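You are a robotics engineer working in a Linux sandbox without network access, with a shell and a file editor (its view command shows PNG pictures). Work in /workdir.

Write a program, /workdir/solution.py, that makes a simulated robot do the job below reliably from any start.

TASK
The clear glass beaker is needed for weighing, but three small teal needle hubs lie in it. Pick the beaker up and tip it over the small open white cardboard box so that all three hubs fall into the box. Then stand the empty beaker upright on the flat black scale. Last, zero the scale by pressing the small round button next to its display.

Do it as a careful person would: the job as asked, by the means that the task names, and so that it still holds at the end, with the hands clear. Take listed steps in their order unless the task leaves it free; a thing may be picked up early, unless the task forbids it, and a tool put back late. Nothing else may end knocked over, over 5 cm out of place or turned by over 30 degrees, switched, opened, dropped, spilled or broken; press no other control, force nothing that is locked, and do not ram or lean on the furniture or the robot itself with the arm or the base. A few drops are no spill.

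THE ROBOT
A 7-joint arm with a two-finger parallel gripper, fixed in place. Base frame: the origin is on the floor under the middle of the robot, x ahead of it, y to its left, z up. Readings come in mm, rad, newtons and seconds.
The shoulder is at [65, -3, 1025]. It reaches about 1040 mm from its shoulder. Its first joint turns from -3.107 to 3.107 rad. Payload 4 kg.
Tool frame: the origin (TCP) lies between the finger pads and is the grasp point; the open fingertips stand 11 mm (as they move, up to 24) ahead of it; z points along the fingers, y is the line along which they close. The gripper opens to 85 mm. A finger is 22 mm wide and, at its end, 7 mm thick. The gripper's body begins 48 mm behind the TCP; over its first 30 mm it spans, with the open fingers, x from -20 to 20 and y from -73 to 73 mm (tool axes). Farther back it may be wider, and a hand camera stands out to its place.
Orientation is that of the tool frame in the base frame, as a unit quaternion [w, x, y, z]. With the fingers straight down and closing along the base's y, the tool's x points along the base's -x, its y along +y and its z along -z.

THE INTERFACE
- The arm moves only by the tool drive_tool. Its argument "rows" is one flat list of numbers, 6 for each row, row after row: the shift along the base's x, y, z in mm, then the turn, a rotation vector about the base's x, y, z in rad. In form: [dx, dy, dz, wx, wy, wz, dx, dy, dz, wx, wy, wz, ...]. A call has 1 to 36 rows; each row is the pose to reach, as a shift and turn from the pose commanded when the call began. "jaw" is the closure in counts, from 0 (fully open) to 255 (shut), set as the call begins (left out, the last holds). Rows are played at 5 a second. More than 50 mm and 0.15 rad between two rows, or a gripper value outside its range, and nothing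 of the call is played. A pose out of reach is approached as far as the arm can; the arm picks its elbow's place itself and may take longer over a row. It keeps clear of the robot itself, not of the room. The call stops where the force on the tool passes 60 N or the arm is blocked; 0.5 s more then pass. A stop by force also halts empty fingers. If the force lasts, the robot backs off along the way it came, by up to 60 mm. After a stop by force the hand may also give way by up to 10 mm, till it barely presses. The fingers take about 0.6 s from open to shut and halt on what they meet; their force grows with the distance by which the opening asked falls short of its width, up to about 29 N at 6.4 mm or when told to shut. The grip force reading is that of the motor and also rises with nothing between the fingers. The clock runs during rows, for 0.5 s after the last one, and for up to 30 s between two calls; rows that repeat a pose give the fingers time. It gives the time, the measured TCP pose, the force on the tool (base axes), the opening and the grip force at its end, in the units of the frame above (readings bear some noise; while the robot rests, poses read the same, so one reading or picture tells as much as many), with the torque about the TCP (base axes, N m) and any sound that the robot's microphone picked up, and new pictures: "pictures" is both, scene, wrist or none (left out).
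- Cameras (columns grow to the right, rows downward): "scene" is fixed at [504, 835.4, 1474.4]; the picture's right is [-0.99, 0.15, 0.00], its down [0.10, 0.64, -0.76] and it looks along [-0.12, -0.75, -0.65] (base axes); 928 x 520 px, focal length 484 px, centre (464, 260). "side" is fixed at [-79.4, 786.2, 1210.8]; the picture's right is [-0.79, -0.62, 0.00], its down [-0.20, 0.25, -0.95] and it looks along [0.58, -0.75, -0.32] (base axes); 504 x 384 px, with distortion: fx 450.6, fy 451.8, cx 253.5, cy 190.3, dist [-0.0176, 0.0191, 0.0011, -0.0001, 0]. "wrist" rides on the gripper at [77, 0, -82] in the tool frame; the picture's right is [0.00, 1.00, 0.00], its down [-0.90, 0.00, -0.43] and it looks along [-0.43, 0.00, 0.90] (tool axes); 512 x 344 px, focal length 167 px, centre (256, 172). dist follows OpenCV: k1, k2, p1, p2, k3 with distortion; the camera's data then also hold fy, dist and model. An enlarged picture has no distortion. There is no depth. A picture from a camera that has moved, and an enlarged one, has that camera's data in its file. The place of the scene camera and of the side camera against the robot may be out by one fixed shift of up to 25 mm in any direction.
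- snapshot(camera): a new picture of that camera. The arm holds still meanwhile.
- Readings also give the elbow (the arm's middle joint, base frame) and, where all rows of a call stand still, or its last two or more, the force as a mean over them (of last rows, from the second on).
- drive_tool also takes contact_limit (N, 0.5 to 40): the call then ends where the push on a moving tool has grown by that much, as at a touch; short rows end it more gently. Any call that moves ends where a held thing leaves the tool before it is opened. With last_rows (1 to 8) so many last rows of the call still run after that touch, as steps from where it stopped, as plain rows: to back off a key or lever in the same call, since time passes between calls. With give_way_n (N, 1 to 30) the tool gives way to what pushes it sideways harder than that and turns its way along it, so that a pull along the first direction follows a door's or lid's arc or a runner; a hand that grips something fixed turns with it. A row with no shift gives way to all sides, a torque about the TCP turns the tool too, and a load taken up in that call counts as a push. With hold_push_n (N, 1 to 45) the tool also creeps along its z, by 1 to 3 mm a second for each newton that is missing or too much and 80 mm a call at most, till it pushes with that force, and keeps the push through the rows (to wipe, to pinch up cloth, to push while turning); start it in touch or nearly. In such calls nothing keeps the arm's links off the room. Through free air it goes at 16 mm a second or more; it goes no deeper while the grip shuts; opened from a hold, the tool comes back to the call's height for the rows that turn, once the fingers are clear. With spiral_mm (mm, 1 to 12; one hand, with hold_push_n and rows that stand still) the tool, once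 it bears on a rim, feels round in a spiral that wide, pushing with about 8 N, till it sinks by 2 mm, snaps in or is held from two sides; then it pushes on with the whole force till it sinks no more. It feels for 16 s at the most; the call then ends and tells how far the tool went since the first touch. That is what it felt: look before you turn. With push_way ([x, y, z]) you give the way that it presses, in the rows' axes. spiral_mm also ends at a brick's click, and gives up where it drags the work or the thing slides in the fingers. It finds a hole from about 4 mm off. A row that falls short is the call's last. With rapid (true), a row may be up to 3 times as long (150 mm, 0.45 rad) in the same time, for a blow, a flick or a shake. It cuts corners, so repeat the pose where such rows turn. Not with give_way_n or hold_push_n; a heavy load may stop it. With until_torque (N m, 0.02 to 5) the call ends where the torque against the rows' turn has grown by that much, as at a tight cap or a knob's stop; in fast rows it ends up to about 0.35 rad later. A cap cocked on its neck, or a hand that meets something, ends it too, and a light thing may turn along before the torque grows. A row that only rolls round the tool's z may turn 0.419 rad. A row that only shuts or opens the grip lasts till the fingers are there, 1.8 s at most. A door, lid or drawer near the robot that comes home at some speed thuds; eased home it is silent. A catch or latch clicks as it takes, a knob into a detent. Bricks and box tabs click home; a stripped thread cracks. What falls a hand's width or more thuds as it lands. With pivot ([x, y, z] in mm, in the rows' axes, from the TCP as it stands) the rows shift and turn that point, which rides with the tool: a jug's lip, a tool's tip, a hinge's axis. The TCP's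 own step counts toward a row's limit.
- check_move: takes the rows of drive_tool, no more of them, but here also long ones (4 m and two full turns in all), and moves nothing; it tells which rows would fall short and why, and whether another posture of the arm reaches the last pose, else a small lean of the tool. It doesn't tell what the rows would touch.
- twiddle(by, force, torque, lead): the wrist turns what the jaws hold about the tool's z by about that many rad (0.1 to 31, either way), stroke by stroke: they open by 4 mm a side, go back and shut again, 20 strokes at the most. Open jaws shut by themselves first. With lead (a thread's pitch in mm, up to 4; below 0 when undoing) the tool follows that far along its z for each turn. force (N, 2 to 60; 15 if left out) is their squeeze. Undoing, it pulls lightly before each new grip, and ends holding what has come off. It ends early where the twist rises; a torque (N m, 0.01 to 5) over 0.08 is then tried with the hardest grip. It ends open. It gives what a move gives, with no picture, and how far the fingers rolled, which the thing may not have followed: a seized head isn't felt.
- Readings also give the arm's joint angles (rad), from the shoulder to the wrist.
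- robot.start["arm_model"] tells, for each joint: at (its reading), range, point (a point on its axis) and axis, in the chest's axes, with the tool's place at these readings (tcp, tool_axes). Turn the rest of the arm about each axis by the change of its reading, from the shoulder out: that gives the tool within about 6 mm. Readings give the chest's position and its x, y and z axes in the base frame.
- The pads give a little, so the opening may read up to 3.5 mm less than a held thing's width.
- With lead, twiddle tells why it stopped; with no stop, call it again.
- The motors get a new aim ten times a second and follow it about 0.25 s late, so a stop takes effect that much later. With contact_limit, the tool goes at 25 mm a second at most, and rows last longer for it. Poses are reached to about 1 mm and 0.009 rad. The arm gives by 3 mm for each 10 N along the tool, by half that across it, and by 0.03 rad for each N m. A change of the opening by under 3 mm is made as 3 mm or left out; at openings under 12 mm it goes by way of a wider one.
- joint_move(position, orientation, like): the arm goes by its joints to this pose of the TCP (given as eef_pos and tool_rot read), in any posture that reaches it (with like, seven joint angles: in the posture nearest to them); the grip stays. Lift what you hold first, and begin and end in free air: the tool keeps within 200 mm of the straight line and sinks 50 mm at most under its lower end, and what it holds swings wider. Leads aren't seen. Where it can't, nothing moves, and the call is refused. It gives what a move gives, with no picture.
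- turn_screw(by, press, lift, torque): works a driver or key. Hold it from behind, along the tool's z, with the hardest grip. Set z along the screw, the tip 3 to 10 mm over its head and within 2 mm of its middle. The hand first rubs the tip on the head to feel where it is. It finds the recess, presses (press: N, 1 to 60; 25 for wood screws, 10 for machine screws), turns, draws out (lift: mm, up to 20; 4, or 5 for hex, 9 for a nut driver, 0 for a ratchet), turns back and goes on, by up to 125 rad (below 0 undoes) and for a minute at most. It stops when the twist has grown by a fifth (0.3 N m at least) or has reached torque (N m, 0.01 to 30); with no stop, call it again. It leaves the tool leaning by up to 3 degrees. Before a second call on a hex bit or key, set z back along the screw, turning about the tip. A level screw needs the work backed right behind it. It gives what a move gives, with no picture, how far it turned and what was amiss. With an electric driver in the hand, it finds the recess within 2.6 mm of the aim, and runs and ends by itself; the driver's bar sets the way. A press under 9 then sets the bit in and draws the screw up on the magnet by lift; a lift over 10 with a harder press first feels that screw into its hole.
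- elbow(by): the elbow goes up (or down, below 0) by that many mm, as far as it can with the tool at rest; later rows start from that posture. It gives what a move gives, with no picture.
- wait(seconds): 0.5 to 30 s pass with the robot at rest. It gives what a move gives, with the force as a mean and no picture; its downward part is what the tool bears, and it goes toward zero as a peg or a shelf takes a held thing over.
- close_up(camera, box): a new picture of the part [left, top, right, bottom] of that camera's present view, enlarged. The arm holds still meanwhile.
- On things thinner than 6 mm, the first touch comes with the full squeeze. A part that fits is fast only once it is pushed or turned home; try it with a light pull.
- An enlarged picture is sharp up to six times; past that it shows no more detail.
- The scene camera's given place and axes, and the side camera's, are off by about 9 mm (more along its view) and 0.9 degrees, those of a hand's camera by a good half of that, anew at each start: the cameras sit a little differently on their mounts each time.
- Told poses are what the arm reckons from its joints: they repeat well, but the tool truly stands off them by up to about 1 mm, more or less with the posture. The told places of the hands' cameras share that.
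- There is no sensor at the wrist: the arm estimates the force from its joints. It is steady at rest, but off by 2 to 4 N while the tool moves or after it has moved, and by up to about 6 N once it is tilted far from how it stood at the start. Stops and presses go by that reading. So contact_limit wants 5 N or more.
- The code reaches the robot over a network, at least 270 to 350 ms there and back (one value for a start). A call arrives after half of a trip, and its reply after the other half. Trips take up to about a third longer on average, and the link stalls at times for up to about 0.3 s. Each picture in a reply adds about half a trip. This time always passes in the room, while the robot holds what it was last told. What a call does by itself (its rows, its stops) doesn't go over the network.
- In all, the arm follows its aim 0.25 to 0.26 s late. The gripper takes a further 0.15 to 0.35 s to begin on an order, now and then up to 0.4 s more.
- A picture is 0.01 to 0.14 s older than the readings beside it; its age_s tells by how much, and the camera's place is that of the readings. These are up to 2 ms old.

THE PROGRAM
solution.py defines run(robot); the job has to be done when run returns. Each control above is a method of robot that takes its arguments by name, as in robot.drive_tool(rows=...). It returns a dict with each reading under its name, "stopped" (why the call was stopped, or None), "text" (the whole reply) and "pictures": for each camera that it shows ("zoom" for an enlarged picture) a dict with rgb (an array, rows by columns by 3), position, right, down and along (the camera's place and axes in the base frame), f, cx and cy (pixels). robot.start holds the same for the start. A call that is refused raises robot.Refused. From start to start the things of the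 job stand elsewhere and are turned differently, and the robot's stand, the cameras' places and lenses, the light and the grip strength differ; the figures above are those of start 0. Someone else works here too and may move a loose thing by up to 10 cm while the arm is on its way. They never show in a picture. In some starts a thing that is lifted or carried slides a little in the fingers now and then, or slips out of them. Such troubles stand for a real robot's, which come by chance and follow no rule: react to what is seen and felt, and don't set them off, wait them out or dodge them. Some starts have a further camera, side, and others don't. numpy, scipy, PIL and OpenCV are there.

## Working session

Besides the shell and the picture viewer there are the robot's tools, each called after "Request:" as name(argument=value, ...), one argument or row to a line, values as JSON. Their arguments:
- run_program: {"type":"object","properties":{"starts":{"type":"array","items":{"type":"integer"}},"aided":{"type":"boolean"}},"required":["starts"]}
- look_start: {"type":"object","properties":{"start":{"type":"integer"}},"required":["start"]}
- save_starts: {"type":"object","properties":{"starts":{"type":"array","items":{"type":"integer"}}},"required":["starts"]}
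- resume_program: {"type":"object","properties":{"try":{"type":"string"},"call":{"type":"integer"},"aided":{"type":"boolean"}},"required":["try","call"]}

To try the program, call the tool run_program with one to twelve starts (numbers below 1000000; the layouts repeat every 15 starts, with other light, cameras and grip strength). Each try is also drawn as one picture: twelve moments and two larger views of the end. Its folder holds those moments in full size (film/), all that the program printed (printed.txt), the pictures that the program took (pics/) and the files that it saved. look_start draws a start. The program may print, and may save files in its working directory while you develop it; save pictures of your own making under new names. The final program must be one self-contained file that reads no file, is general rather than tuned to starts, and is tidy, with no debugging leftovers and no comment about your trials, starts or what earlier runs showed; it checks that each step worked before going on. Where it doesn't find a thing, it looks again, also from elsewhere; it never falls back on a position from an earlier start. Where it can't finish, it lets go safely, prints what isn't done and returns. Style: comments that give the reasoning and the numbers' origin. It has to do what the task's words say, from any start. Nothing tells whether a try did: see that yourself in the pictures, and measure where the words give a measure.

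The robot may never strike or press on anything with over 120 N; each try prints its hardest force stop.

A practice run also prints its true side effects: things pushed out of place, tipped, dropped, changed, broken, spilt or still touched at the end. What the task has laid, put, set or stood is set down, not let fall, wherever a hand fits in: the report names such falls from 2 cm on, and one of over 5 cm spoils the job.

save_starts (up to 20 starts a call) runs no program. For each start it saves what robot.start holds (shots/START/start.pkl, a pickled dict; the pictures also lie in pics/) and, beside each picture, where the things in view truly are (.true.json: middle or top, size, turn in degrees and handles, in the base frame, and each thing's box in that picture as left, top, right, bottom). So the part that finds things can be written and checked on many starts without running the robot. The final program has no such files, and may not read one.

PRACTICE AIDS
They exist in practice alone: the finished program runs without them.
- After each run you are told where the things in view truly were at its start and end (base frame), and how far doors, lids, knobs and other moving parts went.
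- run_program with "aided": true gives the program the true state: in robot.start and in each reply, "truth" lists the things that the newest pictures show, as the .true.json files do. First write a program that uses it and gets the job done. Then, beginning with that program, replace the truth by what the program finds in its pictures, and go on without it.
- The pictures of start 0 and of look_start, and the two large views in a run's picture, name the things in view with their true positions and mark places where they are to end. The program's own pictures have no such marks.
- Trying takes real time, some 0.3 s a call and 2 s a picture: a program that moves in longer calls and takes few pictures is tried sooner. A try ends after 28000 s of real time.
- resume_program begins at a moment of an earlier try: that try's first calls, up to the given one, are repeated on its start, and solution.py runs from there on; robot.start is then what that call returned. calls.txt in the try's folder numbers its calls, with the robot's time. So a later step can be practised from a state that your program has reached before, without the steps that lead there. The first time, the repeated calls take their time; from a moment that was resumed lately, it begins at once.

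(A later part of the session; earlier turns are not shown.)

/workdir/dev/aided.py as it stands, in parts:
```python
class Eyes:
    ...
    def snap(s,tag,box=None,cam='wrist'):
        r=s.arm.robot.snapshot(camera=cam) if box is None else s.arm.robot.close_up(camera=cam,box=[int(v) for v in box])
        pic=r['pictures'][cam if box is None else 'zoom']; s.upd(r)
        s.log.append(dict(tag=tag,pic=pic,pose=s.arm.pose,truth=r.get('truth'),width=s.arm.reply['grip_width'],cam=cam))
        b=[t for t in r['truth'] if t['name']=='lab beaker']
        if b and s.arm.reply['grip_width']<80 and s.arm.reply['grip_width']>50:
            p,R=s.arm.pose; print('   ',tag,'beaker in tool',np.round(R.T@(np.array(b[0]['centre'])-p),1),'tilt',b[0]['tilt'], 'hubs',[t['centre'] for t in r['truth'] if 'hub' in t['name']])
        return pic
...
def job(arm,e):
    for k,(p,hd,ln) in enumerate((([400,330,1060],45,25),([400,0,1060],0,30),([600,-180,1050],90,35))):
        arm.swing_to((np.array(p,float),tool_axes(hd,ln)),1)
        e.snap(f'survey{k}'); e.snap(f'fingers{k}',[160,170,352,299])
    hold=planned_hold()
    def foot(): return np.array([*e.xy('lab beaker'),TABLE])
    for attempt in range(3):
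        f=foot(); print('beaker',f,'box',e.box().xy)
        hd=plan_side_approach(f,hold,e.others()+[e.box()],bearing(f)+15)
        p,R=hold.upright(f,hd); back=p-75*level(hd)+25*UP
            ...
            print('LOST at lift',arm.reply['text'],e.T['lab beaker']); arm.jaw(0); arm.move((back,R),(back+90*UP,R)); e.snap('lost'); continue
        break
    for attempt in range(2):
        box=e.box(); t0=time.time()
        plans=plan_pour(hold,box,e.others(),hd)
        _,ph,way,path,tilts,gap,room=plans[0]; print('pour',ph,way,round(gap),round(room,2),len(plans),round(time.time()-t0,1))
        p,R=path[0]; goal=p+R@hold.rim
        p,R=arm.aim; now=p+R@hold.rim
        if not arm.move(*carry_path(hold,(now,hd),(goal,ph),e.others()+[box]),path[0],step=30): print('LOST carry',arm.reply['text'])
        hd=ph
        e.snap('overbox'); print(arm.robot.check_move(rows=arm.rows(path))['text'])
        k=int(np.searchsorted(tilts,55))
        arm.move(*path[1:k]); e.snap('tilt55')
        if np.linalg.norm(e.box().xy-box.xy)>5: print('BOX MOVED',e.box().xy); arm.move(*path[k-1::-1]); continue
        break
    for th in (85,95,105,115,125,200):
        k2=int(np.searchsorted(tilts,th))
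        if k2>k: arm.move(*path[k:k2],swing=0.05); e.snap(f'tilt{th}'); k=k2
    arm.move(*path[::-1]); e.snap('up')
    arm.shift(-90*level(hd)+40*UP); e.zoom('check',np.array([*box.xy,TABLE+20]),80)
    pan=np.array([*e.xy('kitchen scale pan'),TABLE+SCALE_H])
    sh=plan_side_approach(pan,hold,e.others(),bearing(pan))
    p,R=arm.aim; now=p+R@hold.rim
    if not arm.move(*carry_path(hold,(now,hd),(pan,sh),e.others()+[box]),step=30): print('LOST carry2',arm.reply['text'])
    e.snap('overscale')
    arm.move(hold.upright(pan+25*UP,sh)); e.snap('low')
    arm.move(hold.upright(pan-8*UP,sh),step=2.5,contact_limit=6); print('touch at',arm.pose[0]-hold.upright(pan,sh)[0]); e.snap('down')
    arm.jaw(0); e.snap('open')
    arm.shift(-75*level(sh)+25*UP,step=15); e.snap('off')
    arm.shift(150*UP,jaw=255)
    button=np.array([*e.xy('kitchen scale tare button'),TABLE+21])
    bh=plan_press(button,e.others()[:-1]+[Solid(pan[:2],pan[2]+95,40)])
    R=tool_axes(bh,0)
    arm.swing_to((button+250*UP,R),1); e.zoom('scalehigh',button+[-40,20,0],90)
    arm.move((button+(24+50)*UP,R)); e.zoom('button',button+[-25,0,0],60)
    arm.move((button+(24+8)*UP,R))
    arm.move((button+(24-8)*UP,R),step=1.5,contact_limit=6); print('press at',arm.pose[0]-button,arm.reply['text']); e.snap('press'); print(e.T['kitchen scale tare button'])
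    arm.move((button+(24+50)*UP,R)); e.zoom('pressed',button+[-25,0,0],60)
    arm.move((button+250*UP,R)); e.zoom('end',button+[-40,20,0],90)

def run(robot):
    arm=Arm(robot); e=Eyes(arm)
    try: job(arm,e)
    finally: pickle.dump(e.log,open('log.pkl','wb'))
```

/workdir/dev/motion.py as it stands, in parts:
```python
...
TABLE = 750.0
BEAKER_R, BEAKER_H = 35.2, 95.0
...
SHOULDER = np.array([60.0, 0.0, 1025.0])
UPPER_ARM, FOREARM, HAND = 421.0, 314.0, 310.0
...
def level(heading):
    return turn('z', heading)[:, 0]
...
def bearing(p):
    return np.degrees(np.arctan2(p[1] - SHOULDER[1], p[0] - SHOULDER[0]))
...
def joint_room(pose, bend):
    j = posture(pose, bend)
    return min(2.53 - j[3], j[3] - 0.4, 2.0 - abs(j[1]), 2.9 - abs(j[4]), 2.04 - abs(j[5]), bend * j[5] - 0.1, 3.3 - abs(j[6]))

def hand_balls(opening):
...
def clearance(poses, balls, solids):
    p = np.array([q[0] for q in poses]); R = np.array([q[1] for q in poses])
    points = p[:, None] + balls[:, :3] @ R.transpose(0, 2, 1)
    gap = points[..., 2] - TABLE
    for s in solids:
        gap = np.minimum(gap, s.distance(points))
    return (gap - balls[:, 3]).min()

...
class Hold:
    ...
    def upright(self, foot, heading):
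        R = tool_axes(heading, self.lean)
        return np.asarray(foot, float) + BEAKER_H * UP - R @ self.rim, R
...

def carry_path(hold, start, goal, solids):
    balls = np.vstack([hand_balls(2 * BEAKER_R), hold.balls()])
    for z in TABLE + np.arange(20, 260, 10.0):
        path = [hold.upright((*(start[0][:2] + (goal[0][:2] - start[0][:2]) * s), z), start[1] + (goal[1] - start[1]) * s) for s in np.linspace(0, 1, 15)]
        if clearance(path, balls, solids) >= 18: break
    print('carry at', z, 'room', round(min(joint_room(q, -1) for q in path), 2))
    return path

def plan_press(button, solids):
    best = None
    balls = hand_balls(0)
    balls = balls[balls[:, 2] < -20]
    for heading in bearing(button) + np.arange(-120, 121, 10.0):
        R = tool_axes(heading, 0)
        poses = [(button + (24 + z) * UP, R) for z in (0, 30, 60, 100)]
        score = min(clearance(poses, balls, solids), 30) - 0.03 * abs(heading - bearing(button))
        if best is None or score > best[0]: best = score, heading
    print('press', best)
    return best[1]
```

Request:
run_program(
  starts=[0],
  aided=true,
)

```text
start 0: the program ran to its end; ended at 119 s after 70 calls; force stops 0; side effects: beaker tipped; beaker was dropped, not set down; picture: runs/005_start0/film.png
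truly, at the start (base frame, mm): lab beaker middle [414.0, -79.0, 797.0], turned -170.0 degrees; needle box middle [636.0, -83.0, 779.0], turned -76.0 degrees; kitchen scale pan top [465.0, 428.0, 768.0], turned 0.0 degrees; kitchen scale tare button middle [520.0, 324.0, 769.0], slid to -0.0 (shut 0.0, open 2.0); alcohol bottle cap middle [550.0, 250.0, 893.0], turned 10.0 degrees
truly, at the end (base frame, mm): lab beaker middle [669.0, 134.0, 784.0], turned -104.0 degrees; needle box middle [636.0, -83.0, 779.0], turned -76.0 degrees; kitchen scale pan top [465.0, 428.0, 768.0], turned 0.0 degrees; kitchen scale tare button middle [520.0, 324.0, 769.0], slid to -0.0 (shut 0.0, open 2.0); alcohol bottle cap middle [550.0, 250.0, 893.0], turned 10.0 degrees; sharps bin flap middle [686.0, 328.0, 898.0], turned to 150.0 degrees (shut 0.0, open 150.0); alcohol bottle middle [550.0, 250.0, 824.0], turned 10.0 degrees; sharps bin middle [700.0, 290.0, 817.0], turned 20.0 degrees; kitchen scale middle [465.0, 410.0, 759.0], turned 0.0 degrees
truly, parts that move: kitchen scale tare button slides from 0 (shut) to 2 (open) mm: -0 at the start, -0 to 0.9 on the way, -0 at the end; sharps bin flap turns from 0 (shut) to 150 (open) degrees: 150 at the start, 150 to 150 on the way, 150 at the end
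0, 0.0], [0.0, 1.0, 0.0], [0.0, 0.0, 1.0]]
    overscale beaker in tool [-17.    1.6   9.1] tilt 0 hubs []
  mv [463. 427. 860.] [2.94881e+02 2.67000e-01] [-0.778, 1.171, -1.531, 2.531, 2.709, 1.075, -1.782] [-2.4, -1.2, -1.3] 69.7 87.3 
    low beaker in tool [-16.7   0.8   8.7] tilt 0 hubs []
  mv [511. 244. 940.] [8.3355e+01 7.0000e-02] [-0.742, 1.173, -1.524, 2.529, 2.7, 1.11, -1.796] [-3.2, -1.9, -1.3] 69.7 89.4 
touch at [  68.20122969 -252.26366009  148.01595971]
    down beaker in tool [-17.5   0.7   9.4] tilt 1 hubs []
  mv [ 460.  154. 1008.] [77.915  0.   ] [-0.742, 1.169, -1.527, 2.531, 2.697, 1.11, -1.798] [-2.2, -0.5, 0.3] 85.1 93.7 
  mv [ 530.  176. 1134.] [0.332 0.003] [-1.089, 0.747, -1.901, 2.281, 2.133, 0.614, -1.616] [-2.7, -0.9, 0.8] 0.0 96.0 
press (np.float64(9.288821812555515), np.float64(-24.841131759634386))
  jm [ 520.  324. 1021.] [0.614, 0.634, 0.012, 1.044, -0.01, 1.463, -1.04] 104.1 
  mv [520. 324. 845.] [0.872 0.006] [0.616, 0.784, 0.012, 1.351, -0.014, 1.007, -1.035] [0.8, -0.7, 0.5] 0.0 106.8 
  mv [520. 324. 803.] [0.245 0.006] [0.616, 0.843, 0.012, 1.388, -0.016, 0.911, -1.033] [-0.4, -0.6, -0.5] 0.0 109.0 
  mv [520. 324. 787.] [6.111e+00 6.000e-03] [0.616, 0.857, 0.014, 1.395, -0.017, 0.888, -1.033] [-0.7, -0.6, 2.1] 0.0 112.2 stopped in row 11: the force on the tool changed by as much as was asked; the commanded pose now lies on the row's line, as far along as the tool got
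press at [ 0.3 -0.2 22.1] time: 112.2
eef_pos: [520.3, 323.8, 793.1]
tool_rot: [-0.002, 0.976, -0.217, -0.001]
wrist_force: [-0.7, -0.6, 2.1]
wrist_torque: [0.06, -0.01, -0.03]
grip_width: 0.0
finger_force: 18.7
joint angles: [0.616, 0.857, 0.014, 1.395, -0.017, 0.888, -1.033]
elbow: [323.1, 179.1, 1300.1]
joints allow a turn about the tool's z of: [2.618, -4.887]
chest position: [-0.1, -0.1, 1024.8]
chest axes: [[1.0, 0.0, 0.0001], [0.0, 1.0, 0.0], [-0.0001, 0.0, 1.0]]
heard: click
stopped in row 11: the force on the tool changed by as much as was asked; the commanded pose now lies on the row's line, as far along as the tool got
{'name': 'kitchen scale tare button', 'centre': [520.0, 324.0, 768.0], 'handles': [[520.0, 324.0, 770.0]], 'moves': 'slides', 'axis': [0.0, 0.0, -1.0], 'now': 0.9, 'shut_open': [0.0, 2.0]}
  mv [520. 324. 845.] [1.533 0.008] [0.623, 0.785, 0.019, 1.354, -0.012, 1.002, -1.031] [-1.0, -0.4, -0.4] 0.0 113.9 
  mv [ 520.  324. 1021.] [1.729 0.007] [0.627, 0.637, 0.026, 1.044, -0.014, 1.463, -1.03] [0.1, -0.6, 0.2] 0.0 117.5
```

```bash
cd /workdir/runs/005_start0; grep -vE '^(eef|tool_rot|wrist_|grip_w|finger_|joint|elbow|chest)' printed.txt | cut -c1-200 | head -52
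```

```text
  jm [ 400.  330. 1060.] [0.77, 0.112, 0.014, 1.792, -0.023, 0.806, 0.044] 7.0 
  jm [ 400.    0. 1060.] [0.021, -0.271, 0.031, 2.173, -0.005, 0.716, 0.016] 11.0 
  jm [ 600. -180. 1050.] [-0.604, 0.918, -0.061, 0.581, -0.499, 1.946, 2.012] 18.9 
beaker [414. -79. 750.] box [636. -83.]
approach [37.3  47.42 43.35  0.29]
  jm [ 362. -136. 1012.] [-1.264, 0.518, 0.026, 2.105, 2.194, -1.525, -0.429] 31.8 
  mv [ 362. -136.  932.] [0.764 0.007] [-1.265, 0.731, 0.028, 2.142, 2.166, -1.389, -0.225] [-2.6, -1.5, -2.0] 85.1 33.0 
  mv [ 362. -136.  842.] [0.337 0.004] [-1.278, 0.977, 0.005, 2.112, 2.122, -1.257, -0.045] [-2.0, -1.5, 0.0] 85.1 35.4 
  mv [413. -80. 817.] [0.73  0.001] [-1.157, 1.052, -0.093, 2.192, 1.906, -1.112, 0.073] [-2.9, -1.7, -0.3] 85.1 38.9 
    shut beaker in tool [-16.8   1.1   9. ] tilt 0 hubs [[412.0, -59.0, 756.0], [405.0, -70.0, 757.0], [416.0, -79.0, 756.0]]
  mv [413. -80. 837.] [0.36  0.004] [-1.159, 0.991, -0.094, 2.21, 1.92, -1.127, 0.031] [-2.6, -1.4, -0.9] 69.7 43.8 
    lift beaker in tool [-17.9   1.3   8.8] tilt 0 hubs [[412.0, -59.0, 777.0], [405.0, -71.0, 777.0], [416.0, -79.0, 776.0]]
pour 51.80027947899568 -1 53 0.74 22 0.7
carry at 830.0 room 0.29
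  mv [ 672. -114.  886.] [0.665 0.007] [-0.766, 1.042, -0.169, 1.457, 1.894, -1.192, -0.707] [-2.5, -1.9, -1.8] 69.7 49.2 
    overbox beaker in tool [-16.9   0.7   9.3] tilt 0 hubs [[668.0, -93.0, 826.0], [666.0, -104.0, 825.0], [676.0, -112.0, 825.0]]
every row is in reach
  mv [ 685. -111.  874.] [0.597 0.001] [-0.808, 1.093, -0.283, 1.408, 1.974, -1.114, 0.211] [-1.6, -2.0, -0.7] 69.7 53.0 
    tilt55 beaker in tool [-17.8   1.    8.8] tilt 51 hubs [[719.0, -120.0, 819.0], [715.0, -125.0, 818.0], [708.0, -134.0, 816.0]]
  mv [677. -99. 872.] [0.364 0.006] [-0.85, 1.091, -0.367, 1.47, 2.004, -1.037, 0.836] [-1.6, -2.3, -1.2] 69.7 57.1 
    tilt85 beaker in tool [-17.3   0.8   9.1] tilt 83 hubs [[732.0, -114.0, 842.0], [730.0, -119.0, 841.0]]
  mv [673. -95. 873.] [0.465 0.005] [-0.866, 1.091, -0.394, 1.485, 2.018, -1.021, 1.021] [-2.3, -1.8, -1.1] 69.7 59.1 
    tilt95 beaker in tool [-16.7   1.    8.9] tilt 92 hubs [[699.0, -102.0, 845.0], [730.0, -114.0, 851.0]]
  mv [665. -90. 870.] [0.257 0.004] [-0.902, 1.098, -0.454, 1.524, 2.051, -0.967, 1.286] [-1.5, -1.7, -0.6] 69.7 61.6 
    tilt105 beaker in tool [-17.6   1.2   8.2] tilt 104 hubs [[694.0, -103.0, 849.0], [717.0, -111.0, 859.0]]
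  mv [660. -87. 866.] [0.414 0.004] [-0.927, 1.11, -0.485, 1.548, 2.063, -0.941, 1.482] [-1.7, -2.3, 0.0] 69.7 63.8 
    tilt115 beaker in tool [-17.7   0.3   8.9] tilt 113 hubs [[627.0, -82.0, 811.0]]
  mv [651. -83. 864.] [0.222 0.002] [-0.96, 1.115, -0.531, 1.583, 2.087, -0.899, 1.752] [-2.7, -1.6, -0.6] 69.7 66.2 
    tilt125 beaker in tool [-18.2   1.2   9.1] tilt 124 hubs []
  mv [646. -82. 864.] [0.679 0.004] [-0.986, 1.121, -0.562, 1.602, 2.107, -0.874, 1.927] [-2.7, -1.8, -1.8] 69.7 68.4 
    tilt200 beaker in tool [-17.    0.9   8.4] tilt 130 hubs []
  mv [ 672. -114.  886.] [0.824 0.002] [-0.759, 1.042, -0.157, 1.454, 1.888, -1.201, -0.712] [-2.2, -1.3, -0.7] 69.7 75.9 
    up beaker in tool [-17.8   1.9   8.2] tilt 0 hubs []
  mv [ 616. -184.  926.] [0.766 0.003] [-0.902, 0.976, -0.124, 1.429, 2.002, -1.356, -0.768] [-1.8, -0.9, -1.4] 69.7 77.9 
    check beaker in tool [-17.9   1.2   9. ] tilt 0 hubs []
    check_z beaker in tool [-17.7   2.    9.6] tilt 0 hubs []
approach [38.2  16.58 44.86  0.27]
carry at 920.0 room -0.06
  mv [463. 427. 987.] [2.70958e+02 2.66000e-01] [-0.799, 1.168, -1.536, 2.531, 2.709, 1.056, -1.777] [-2.0, -2.9, -2.2] 69.7 85.8 
LOST carry2 time: 85.8
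out of reach, approached as far as the arm can: row 20 (row 20: joint 4 at its end (1 is at the shoulder); short by 23.0 mm and 0.017 rad)
    overscale beaker in tool [-17.    1.6   9.1] tilt 0 hubs []
  mv [463. 427. 860.] [2.94881e+02 2.67000e-01] [-0.778, 1.171, -1.531, 2.531, 2.709, 1.075, -1.782] [-2.4, -1.2, -1.3] 69.7 87.3 
    low beaker in tool [-16.7   0.8   8.7] tilt 0 hubs []
  mv [511. 244. 940.] [8.3355e+01 7.0000e-02] [-0.742, 1.173, -1.524, 2.529, 2.7, 1.11, -1.796] [-3.2, -1.9, -1.3] 69.7 89.4 
touch at [  68.20122969 -252.26366009  148.01595971]
    down beaker in tool [-17.5   0.7   9.4] tilt 1 hubs []
  mv [ 460.  154. 1008.] [77.915  0.   ] [-0.742, 1.169, -1.527, 2.531, 2.697, 1.11, -1.798] [-2.2, -0.5, 0.3] 85.1 93.7 
  mv [ 530.  176. 1134.] [0.332 0.003] [-1.089, 0.747, -1.901, 2.281, 2.133, 0.614, -1.616] [-2.7, -0.9, 0.8] 0.0 96.0 
press (np.float64(9.288821812555515), np.float64(-24.841131759634386))
  jm [ 520.  324. 1021.] [0.614, 0.634, 0.012, 1.044, -0.01, 1.463, -1.04] 104.1 
  mv [520. 324. 845.] [0.872 0.006] [0.616, 0.784, 0.012, 1.351, -0.014, 1.007, -1.035] [0.8, -0.7, 0.5] 0.0 106.8 
```

```bash
cd /workdir; python3 - <<'EOF'
s=open('dev/motion.py').read()
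a=s.index('def carry_path'); b=s.index('def plan_press')
s=s[:a]+'''def carry_path(hold, start, goal, solids):
    balls = np.vstack([hand_balls(2 * BEAKER_R), hold.balls()])
    ends = []
    for xy, heading in (start, goal):
        p, R = hold.upright((*xy[:2], 0), heading)
        w = p - HAND * R[:, 2]
        ends.append([bearing(w), np.linalg.norm((w - SHOULDER)[:2]), heading])
    for z in TABLE + np.arange(20, 260, 10.0):
        path = []
        for angle, radius, heading in np.linspace(*ends, 15):
            p, R = hold.upright((0, 0, z), heading)
            path.append((np.array([*(SHOULDER + radius * level(angle) + HAND * R[:, 2])[:2], p[2]]), R))
        if clearance(path, balls, solids) >= 18: break
    print('carry at', z, 'room', round(min(joint_room(q, -1) for q in path), 2))
    return path

'''+s[b:]
open('dev/motion.py','w').write(s)
s=open('dev/aided.py').read()
s=s.replace("([600,-180,1050],90,35)","([560,-160,1050],80,35)")
s=s.replace("print('LOST carry',arm.reply['text'])","print('LOST carry',arm.reply['text']); e.snap('lost'); print(e.T['lab beaker']); return")
s=s.replace("print('LOST carry2',arm.reply['text'])","print('LOST carry2',arm.reply['text']); e.snap('lost'); print(e.T['lab beaker']); return")
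s=s.replace("print('press at',arm.pose[0]-button,arm.reply['text']); e.snap('press'); print(e.T['kitchen scale tare button'])","print('press at',arm.pose[0]-button,'click' in arm.reply['text'])")
s=s.replace("    finally: pickle.dump(e.log,open('log.pkl','wb'))","    finally: pickle.dump(e.log,open('log.pkl','wb')); print('\\n'*3+'.'*1500)")
open('dev/aided.py','w').write(s)
EOF
sed -i "s/; print('\\\\n'\*3+'.'\*1500)//" dev/aided.py; tail -4 dev/aided.py
# route the chatter to a file so that replies stay short
cat > dev/quiet.py <<'EOF'
import builtins as _b
def print(*a):
    with open('trace.txt','a') as f: _b.print(*a,file=f)
EOF
cat dev/quiet.py dev/motion.py dev/aided.py > solution.py
```

```text
def run(robot):
    arm=Arm(robot); e=Eyes(arm)
    try: job(arm,e)
    finally: pickle.dump(e.log,open('log.pkl','wb'))
```

Request:
run_program(
  starts=[1,2,3,4,5,6,7,8],
  aided=true,
)

```text
start 1: the program ran to its end; ended at 127 s after 70 calls; force stops 0; side effects: none; picture: runs/006_start1/film.png
truly, at the start (base frame, mm): lab beaker middle [412.0, 48.0, 797.0], turned -7.0 degrees; needle box middle [622.0, -101.0, 779.0], turned 100.0 degrees; kitchen scale pan top [465.0, 428.0, 768.0], turned 0.0 degrees; kitchen scale tare button middle [520.0, 324.0, 769.0], slid to -0.0 (shut 0.0, open 2.0)
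truly, at the end (base frame, mm): lab beaker middle [463.0, 430.0, 815.0], turned -56.0 degrees; needle box middle [622.0, -101.0, 779.0], turned 100.0 degrees; kitchen scale pan top [465.0, 428.0, 768.0], turned 0.0 degrees; kitchen scale tare button middle [520.0, 324.0, 769.0], slid to -0.0 (shut 0.0, open 2.0); alcohol bottle cap middle [550.0, 250.0, 893.0], turned 10.0 degrees; sharps bin flap middle [686.0, 328.0, 898.0], turned to 150.0 degrees (shut 0.0, open 150.0); alcohol bottle middle [550.0, 250.0, 824.0], turned 10.0 degrees; sharps bin middle [700.0, 290.0, 817.0], turned 20.0 degrees; kitchen scale middle [465.0, 410.0, 759.0], turned 0.0 degrees
truly, parts that move: kitchen scale tare button slides from 0 (shut) to 2 (open) mm: -0 at the start, -0 to 1.2 on the way, -0 at the end; sharps bin flap turns from 0 (shut) to 150 (open) degrees: 150 at the start, 150 to 150 on the way, 150 at the end

start 2: the program ran to its end; ended at 128 s after 69 calls; force stops 0; side effects: none; picture: runs/006_start2/film.png
truly, at the start (base frame, mm): lab beaker middle [534.0, -81.0, 797.0], turned -120.0 degrees; needle box middle [789.0, -5.0, 779.0], turned -85.0 degrees; kitchen scale pan top [515.0, 428.0, 768.0], turned 0.0 degrees; kitchen scale tare button middle [570.0, 324.0, 769.0], slid to -0.0 (shut 0.0, open 2.0)
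truly, at the end (base frame, mm): lab beaker middle [517.0, 428.0, 815.0], turned -137.0 degrees; needle box middle [789.0, -5.0, 779.0], turned -85.0 degrees; kitchen scale pan top [515.0, 428.0, 768.0], turned 0.0 degrees; kitchen scale tare button middle [570.0, 324.0, 769.0], slid to -0.0 (shut 0.0, open 2.0); alcohol bottle cap middle [600.0, 250.0, 893.0], turned 10.0 degrees; sharps bin flap middle [736.0, 328.0, 898.0], turned to 150.0 degrees (shut 0.0, open 150.0); alcohol bottle middle [600.0, 250.0, 824.0], turned 10.0 degrees; sharps bin middle [750.0, 290.0, 817.0], turned 20.0 degrees; kitchen scale middle [515.0, 410.0, 759.0], turned 0.0 degrees
truly, parts that move: kitchen scale tare button slides from 0 (shut) to 2 (open) mm: -0 at the start, -0 to 0.9 on the way, -0 at the end; sharps bin flap turns from 0 (shut) to 150 (open) degrees: 150 at the start, 150 to 150 on the way, 150 at the end

start 3: the program ran to its end; ended at 123 s after 69 calls; force stops 0; side effects: none; picture: runs/006_start3/film.png
truly, at the start (base frame, mm): lab beaker middle [577.0, -69.0, 797.0], turned -69.0 degrees; needle box middle [547.0, 64.0, 779.0], turned -120.0 degrees; kitchen scale pan top [465.0, 428.0, 768.0], turned 0.0 degrees; kitchen scale tare button middle [520.0, 324.0, 769.0], slid to -0.0 (shut 0.0, open 2.0)
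truly, at the end (base frame, mm): lab beaker middle [465.0, 429.0, 815.0], turned -99.0 degrees; needle box middle [547.0, 64.0, 779.0], turned -120.0 degrees; kitchen scale pan top [465.0, 428.0, 768.0], turned 0.0 degrees; kitchen scale tare button middle [520.0, 324.0, 769.0], slid to -0.0 (shut 0.0, open 2.0); alcohol bottle cap middle [550.0, 250.0, 893.0], turned 10.0 degrees; sharps bin flap middle [686.0, 328.0, 898.0], turned to 150.0 degrees (shut 0.0, open 150.0); alcohol bottle middle [550.0, 250.0, 824.0], turned 10.0 degrees; sharps bin middle [700.0, 290.0, 817.0], turned 20.0 degrees; kitchen scale middle [465.0, 410.0, 759.0], turned 0.0 degrees
truly, parts that move: kitchen scale tare button slides from 0 (shut) to 2 (open) mm: -0 at the start, -0 to 1.2 on the way, -0 at the end; sharps bin flap turns from 0 (shut) to 150 (open) degrees: 150 at the start, 150 to 150 on the way, 150 at the end

start 4: the program ran to its end; ended at 127 s after 70 calls; force stops 0; side effects: none; picture: runs/006_start4/film.png
truly, at the start (base frame, mm): lab beaker middle [413.0, 3.0, 797.0], turned 76.0 degrees; needle box middle [733.0, -52.0, 779.0], turned -86.0 degrees; kitchen scale pan top [415.0, 428.0, 768.0], turned 0.0 degrees; kitchen scale tare button middle [470.0, 324.0, 769.0], slid to -0.0 (shut 0.0, open 2.0)
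truly, at the end (base frame, mm): lab beaker middle [417.0, 428.0, 815.0], turned 30.0 degrees; needle box middle [733.0, -52.0, 779.0], turned -86.0 degrees; kitchen scale pan top [415.0, 428.0, 768.0], turned 0.0 degrees; kitchen scale tare button middle [470.0, 324.0, 769.0], slid to -0.0 (shut 0.0, open 2.0); alcohol bottle cap middle [500.0, 250.0, 893.0], turned 10.0 degrees; sharps bin flap middle [636.0, 328.0, 898.0], turned to 150.0 degrees (shut 0.0, open 150.0); alcohol bottle middle [500.0, 250.0, 824.0], turned 10.0 degrees; sharps bin middle [650.0, 290.0, 817.0], turned 20.0 degrees; kitchen scale middle [415.0, 410.0, 759.0], turned 0.0 degrees
truly, parts that move: kitchen scale tare button slides from 0 (shut) to 2 (open) mm: -0 at the start, -0 to 1.2 on the way, -0 at the end; sharps bin flap turns from 0 (shut) to 150 (open) degrees: 150 at the start, 150 to 150 on the way, 150 at the end

start 5: the program ran to its end; ended at 119 s after 69 calls; force stops 0; side effects: none; picture: runs/006_start5/film.png
truly, at the start (base frame, mm): lab beaker middle [600.0, 65.0, 797.0], turned 86.0 degrees; needle box middle [723.0, 42.0, 779.0], turned 41.0 degrees; kitchen scale pan top [515.0, 428.0, 768.0], turned 0.0 degrees; kitchen scale tare button middle [570.0, 324.0, 769.0], slid to -0.0 (shut 0.0, open 2.0)
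truly, at the end (base frame, mm): lab beaker middle [516.0, 427.0, 815.0], turned 132.0 degrees; needle box middle [723.0, 42.0, 779.0], turned 41.0 degrees; kitchen scale pan top [515.0, 428.0, 768.0], turned 0.0 degrees; kitchen scale tare button middle [570.0, 324.0, 769.0], slid to -0.0 (shut 0.0, open 2.0); alcohol bottle cap middle [600.0, 250.0, 893.0], turned 10.0 degrees; sharps bin flap middle [736.0, 328.0, 898.0], turned to 150.0 degrees (shut 0.0, open 150.0); alcohol bottle middle [600.0, 250.0, 824.0], turned 10.0 degrees; sharps bin middle [750.0, 290.0, 817.0], turned 20.0 degrees; kitchen scale middle [515.0, 410.0, 759.0], turned 0.0 degrees
truly, parts that move: kitchen scale tare button slides from 0 (shut) to 2 (open) mm: -0 at the start, -0 to 1.4 on the way, -0 at the end; sharps bin flap turns from 0 (shut) to 150 (open) degrees: 150 at the start, 150 to 150 on the way, 150 at the end

start 6: the program ran to its end; ended at 124 s after 69 calls; force stops 0; side effects: none; picture: runs/006_start6/film.png
truly, at the start (base frame, mm): lab beaker middle [498.0, -2.0, 797.0], turned 29.0 degrees; needle box middle [831.0, -11.0, 779.0], turned 151.0 degrees; kitchen scale pan top [465.0, 478.0, 768.0], turned 0.0 degrees; kitchen scale tare button middle [520.0, 374.0, 769.0], slid to -0.0 (shut 0.0, open 2.0); alcohol bottle cap middle [550.0, 300.0, 893.0], turned 10.0 degrees
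truly, at the end (base frame, mm): lab beaker middle [465.0, 479.0, 815.0], turned 4.0 degrees; needle box middle [831.0, -11.0, 779.0], turned 151.0 degrees; kitchen scale pan top [465.0, 478.0, 768.0], turned 0.0 degrees; kitchen scale tare button middle [520.0, 374.0, 769.0], slid to -0.0 (shut 0.0, open 2.0); alcohol bottle cap middle [550.0, 300.0, 893.0], turned 10.0 degrees; sharps bin flap middle [686.0, 378.0, 898.0], turned to 150.0 degrees (shut 0.0, open 150.0); alcohol bottle middle [550.0, 300.0, 824.0], turned 10.0 degrees; sharps bin middle [700.0, 340.0, 817.0], turned 20.0 degrees; kitchen scale middle [465.0, 460.0, 759.0], turned 0.0 degrees
truly, parts that move: kitchen scale tare button slides from 0 (shut) to 2 (open) mm: -0 at the start, -0 to 1.5 on the way, -0 at the end; sharps bin flap turns from 0 (shut) to 150 (open) degrees: 150 at the start, 150 to 150 on the way, 150 at the end

start 7: the program ran to its end; ended at 121 s after 69 calls; force stops 0; side effects: none; picture: runs/006_start7/film.png
truly, at the start (base frame, mm): lab beaker middle [485.0, -144.0, 797.0], turned 151.0 degrees; needle box middle [665.0, -63.0, 779.0], turned 162.0 degrees; kitchen scale pan top [465.0, 378.0, 768.0], turned 0.0 degrees; kitchen scale tare button middle [520.0, 274.0, 769.0], slid to -0.0 (shut 0.0, open 2.0); alcohol bottle cap middle [550.0, 200.0, 893.0], turned 10.0 degrees; alcohol bottle middle [550.0, 200.0, 824.0], turned 10.0 degrees
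truly, at the end (base frame, mm): lab beaker middle [466.0, 377.0, 815.0], turned 126.0 degrees; needle box middle [665.0, -63.0, 779.0], turned 162.0 degrees; kitchen scale pan top [465.0, 378.0, 768.0], turned 0.0 degrees; kitchen scale tare button middle [520.0, 274.0, 769.0], slid to -0.0 (shut 0.0, open 2.0); alcohol bottle cap middle [550.0, 200.0, 893.0], turned 10.0 degrees; sharps bin flap middle [686.0, 278.0, 898.0], turned to 150.0 degrees (shut 0.0, open 150.0); alcohol bottle middle [550.0, 200.0, 824.0], turned 10.0 degrees; sharps bin middle [700.0, 240.0, 817.0], turned 20.0 degrees; kitchen scale middle [465.0, 360.0, 759.0], turned 0.0 degrees
truly, parts that move: kitchen scale tare button slides from 0 (shut) to 2 (open) mm: -0 at the start, -0 to 1.2 on the way, -0 at the end; sharps bin flap turns from 0 (shut) to 150 (open) degrees: 150 at the start, 150 to 150 on the way, 150 at the end

start 8: the program ran to its end; ended at 120 s after 70 calls; force stops 0; side effects: none; picture: runs/006_start8/film.png
truly, at the start (base frame, mm): lab beaker middle [541.0, 70.0, 797.0], turned -127.0 degrees; needle box middle [572.0, -84.0, 779.0], turned -160.0 degrees; broken needle hub middle [524.0, 81.0, 756.0], turned -127.0 degrees; broken needle hub middle [526.0, 67.0, 756.0], turned -127.0 degrees; kitchen scale pan top [415.0, 428.0, 768.0], turned 0.0 degrees; kitchen scale tare button middle [470.0, 324.0, 769.0], slid to -0.0 (shut 0.0, open 2.0); alcohol bottle cap middle [500.0, 250.0, 893.0], turned 10.0 degrees; alcohol bottle middle [500.0, 250.0, 824.0], turned 10.0 degrees; sharps bin flap middle [636.0, 328.0, 898.0], turned to 150.0 degrees (shut 0.0, open 150.0); kitchen scale middle [415.0, 410.0, 759.0],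 turned 0.0 degrees; sharps bin middle [650.0, 290.0, 817.0], turned 20.0 degrees
truly, at the end (base frame, mm): lab beaker middle [415.0, 428.0, 815.0], turned -160.0 degrees; needle box middle [572.0, -84.0, 779.0], turned -161.0 degrees; kitchen scale pan top [415.0, 428.0, 768.0], turned 0.0 degrees; kitchen scale tare button middle [470.0, 324.0, 769.0], slid to -0.0 (shut 0.0, open 2.0); alcohol bottle cap middle [500.0, 250.0, 893.0], turned 10.0 degrees; sharps bin flap middle [636.0, 328.0, 898.0], turned to 150.0 degrees (shut 0.0, open 150.0); alcohol bottle middle [500.0, 250.0, 824.0], turned 10.0 degrees; sharps bin middle [650.0, 290.0, 817.0], turned 20.0 degrees; kitchen scale middle [415.0, 410.0, 759.0], turned 0.0 degrees
truly, parts that move: kitchen scale tare button slides from 0 (shut) to 2 (open) mm: -0 at the start, -0 to 1.5 on the way, -0 at the end; sharps bin flap turns from 0 (shut) to 150 (open) degrees: 150 at the start, 150 to 150 on the way, 150 at the end
```

```bash
cd /workdir; for i in 1 2 3 4 5 6 7 8; do echo "== $i"; grep -E 'MOVED|LOST|^approach|^pour|^carry|touch at|press at|short' runs/006_start$i/trace.txt | cut -c1-80 | tr '\n' ';'; echo; grep 'in tool' runs/006_start$i/trace.txt | sed -E 's/ beaker in tool//; s/tilt ([0-9]+) hubs.*/t\1/; s/ +/ /g' | grep -E 'shut|lift|overbox|tilt55|tilt200|up|overscale|down' | tr '\n' ' '; echo; done
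```

```text
== 1
approach [37.3  67.77 43.35  0.27];pour 64.8118271064418 -1 45 0.53 23 1.2;carry at 830.0 room 0.27;approach [38.2  16.58 44.86  0.27];carry at 940.0 room 0.3;touch at [-0.19877031 -0.06366009 -1.98404029];press at [ 0.5  0.4 21.8] True;
 shut [-16.7 -0.7 9.2] t0  lift [-16.8 -1.1 9.1] t0  overbox [-17.7 -1.3 9.7] t0  tilt55 [-16.9 -0.6 10.4] t51  tilt200 [-17. -0.1 9.4] t130  up [-17. -0.8 8.9] t2  overscale [-16.5 -2.3 8.4] t2  down [-15.5 -2.5 6.3] t1 
== 2
approach [38.2  35.3  43.35  0.31];pour 29.607030993798848 -1 53 0.79 15 1.1;carry at 830.0 room 0.32;approach [38.5  18.25 44.68  0.28];carry at 940.0 room 0.47;touch at [ 0.38486511 -0.01148881  0.21595971];press at [ 0.7  0.2 22.2] True;
 shut [-17.2 0.1 8.4] t0  lift [-18.3 -0.4 8.7] t0  overbox [-17.9 0.2 8. ] t0  tilt55 [-18.5 -0.4 7.7] t51  tilt200 [-18.2 -2.5 8.8] t130  up [-18. 1.1 8.7] t0  overscale [-16.8 -0.1 10.2] t0  down [-16.6 0.5 9.6] t0 
== 3
approach [37.6 47.4 26.   0.6];pour 67.4867273233013 -1 38 0.63 13 1.1;carry at 830.0 room 0.6;approach [38.2  16.58 44.86  0.27];carry at 940.0 room 0.43;touch at [ 0.70122969  0.33633991 -0.38404029];press at [ 0.8  0.3 22.1] True;
 shut [-16.6 -1. 8.8] t1  lift [-16.9 -1.2 8.4] t1  overbox [-16.9 -1.2 9.1] t1  tilt55 [-17.2 -1. 8.6] t52  tilt200 [-16.8 -0.8 8.8] t131  up [-16.8 -1.6 8.6] t1  overscale [-16.5 -0.9 9.1] t0  down [-16.3 -1.4 8.7] t0 
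== 4
approach [37.3  60.49 43.35  0.27];pour 55.58176421302152 -1 47 0.61 15 0.8;carry at 830.0 room 0.27;approach [37.9  15.33 45.    0.28];carry at 930.0 room 0.39;touch at [ 0.11254667  0.69675292 -0.28404029];press at [-0.1  0.  22.4] True;
 shut [-16.9 1.3 8.4] t0  lift [-17.6 1. 9.1] t0  overbox [-16.2 1.2 8.9] t0  tilt55 [-17.5 1.6 8.4] t51  tilt200 [-15.9 -1.7 9.1] t130  up [-16.8 1.8 8.8] t0  overscale [-16.1 0.3 9.5] t0  down [-16.1 1.2 9.6] t0 
== 5
approach [ 36.94 -28.14  43.35   0.25];pour -26.375246667926078 -1 51 0.42 16 0.8;carry at 830.0 room 0.33;approach [38.5  18.25 44.68  0.28];carry at 920.0 room 0.34;touch at [0.08486511 0.78851119 0.21595971];press at [ 0.6  0.  21.8] True;
 shut [-17.1 1.1 9. ] t0  lift [-18. 0.7 8.8] t0  overbox [-16.8 0.3 8.5] t0  tilt55 [-17. 1.5 8.9] t51  tilt200 [-17.1 1.9 8.7] t131  up [-17.7 1. 9.1] t0  overscale [-17.3 1.7 9.2] t0  down [-16.9 1. 8.8] t0 
== 6
approach [37.9  49.74 43.35  0.3 ];pour 44.18260594472302 -1 47 0.54 12 1.1;carry at 830.0 room 0.3;approach [38.5  24.73 43.96  0.29];carry at 940.0 room 0.4;touch at [0.10707963 0.88610942 0.01595971];press at [ 0.6  0.3 21.4] True;
 shut [-16.9 0. 8.3] t0  lift [-17.8 -0. 8.6] t0  overbox [-17.1 -1.3 8.6] t0  tilt55 [-17.8 -0.2 9.2] t51  tilt200 [-17.9 -0. 9. ] t130  up [-17.2 -0.4 8.6] t0  overscale [-17.8 -1.8 8.7] t0  down [-16.4 -0.6 9.5] t0 
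== 7
approach [37.9  31.28 43.35  0.32];pour 24.05508876954859 -1 53 0.5 18 0.9;carry at 830.0 room 0.32;approach [37.9   8.03 45.64  0.28];carry at 940.0 room 0.4;touch at [ 0.36098059  0.36237405 -0.58404029];press at [-0.2 -0.2 22.2] True;
 shut [-16.3 1.1 8.7] t0  lift [-17.6 1.9 8.6] t0  overbox [-17. 0.9 8.8] t0  tilt55 [-16.4 1.5 9.2] t51  tilt200 [-16.3 0.8 8.7] t130  up [-16.4 1.2 8.8] t0  overscale [-16.9 1.7 8.7] t0  down [-16.2 1.4 8.4] t0 
== 8
approach [36.72 48.28 25.34  0.22];pour 50.68291393087378 -1 53 0.71 20 1.0;carry at 830.0 room 0.25;approach [37.9  15.33 45.    0.28];carry at 940.0 room 0.4;touch at [-0.28745333 -0.00324708  0.21595971];press at [ 0.1 -0.1 21.8] True;
 shut [-16.7 -0.8 9.4] t0  lift [-17.1 -0. 9.3] t0  overbox [-17.6 0. 9.5] t0  tilt55 [-17.2 -0.6 8.8] t51  tilt200 [-16.9 0.3 9.2] t130  up [-17.5 -0.3 9.9] t0  overscale [-17.6 -1.3 8.4] t0  down [-17. 0.1 8.5] t0 
```

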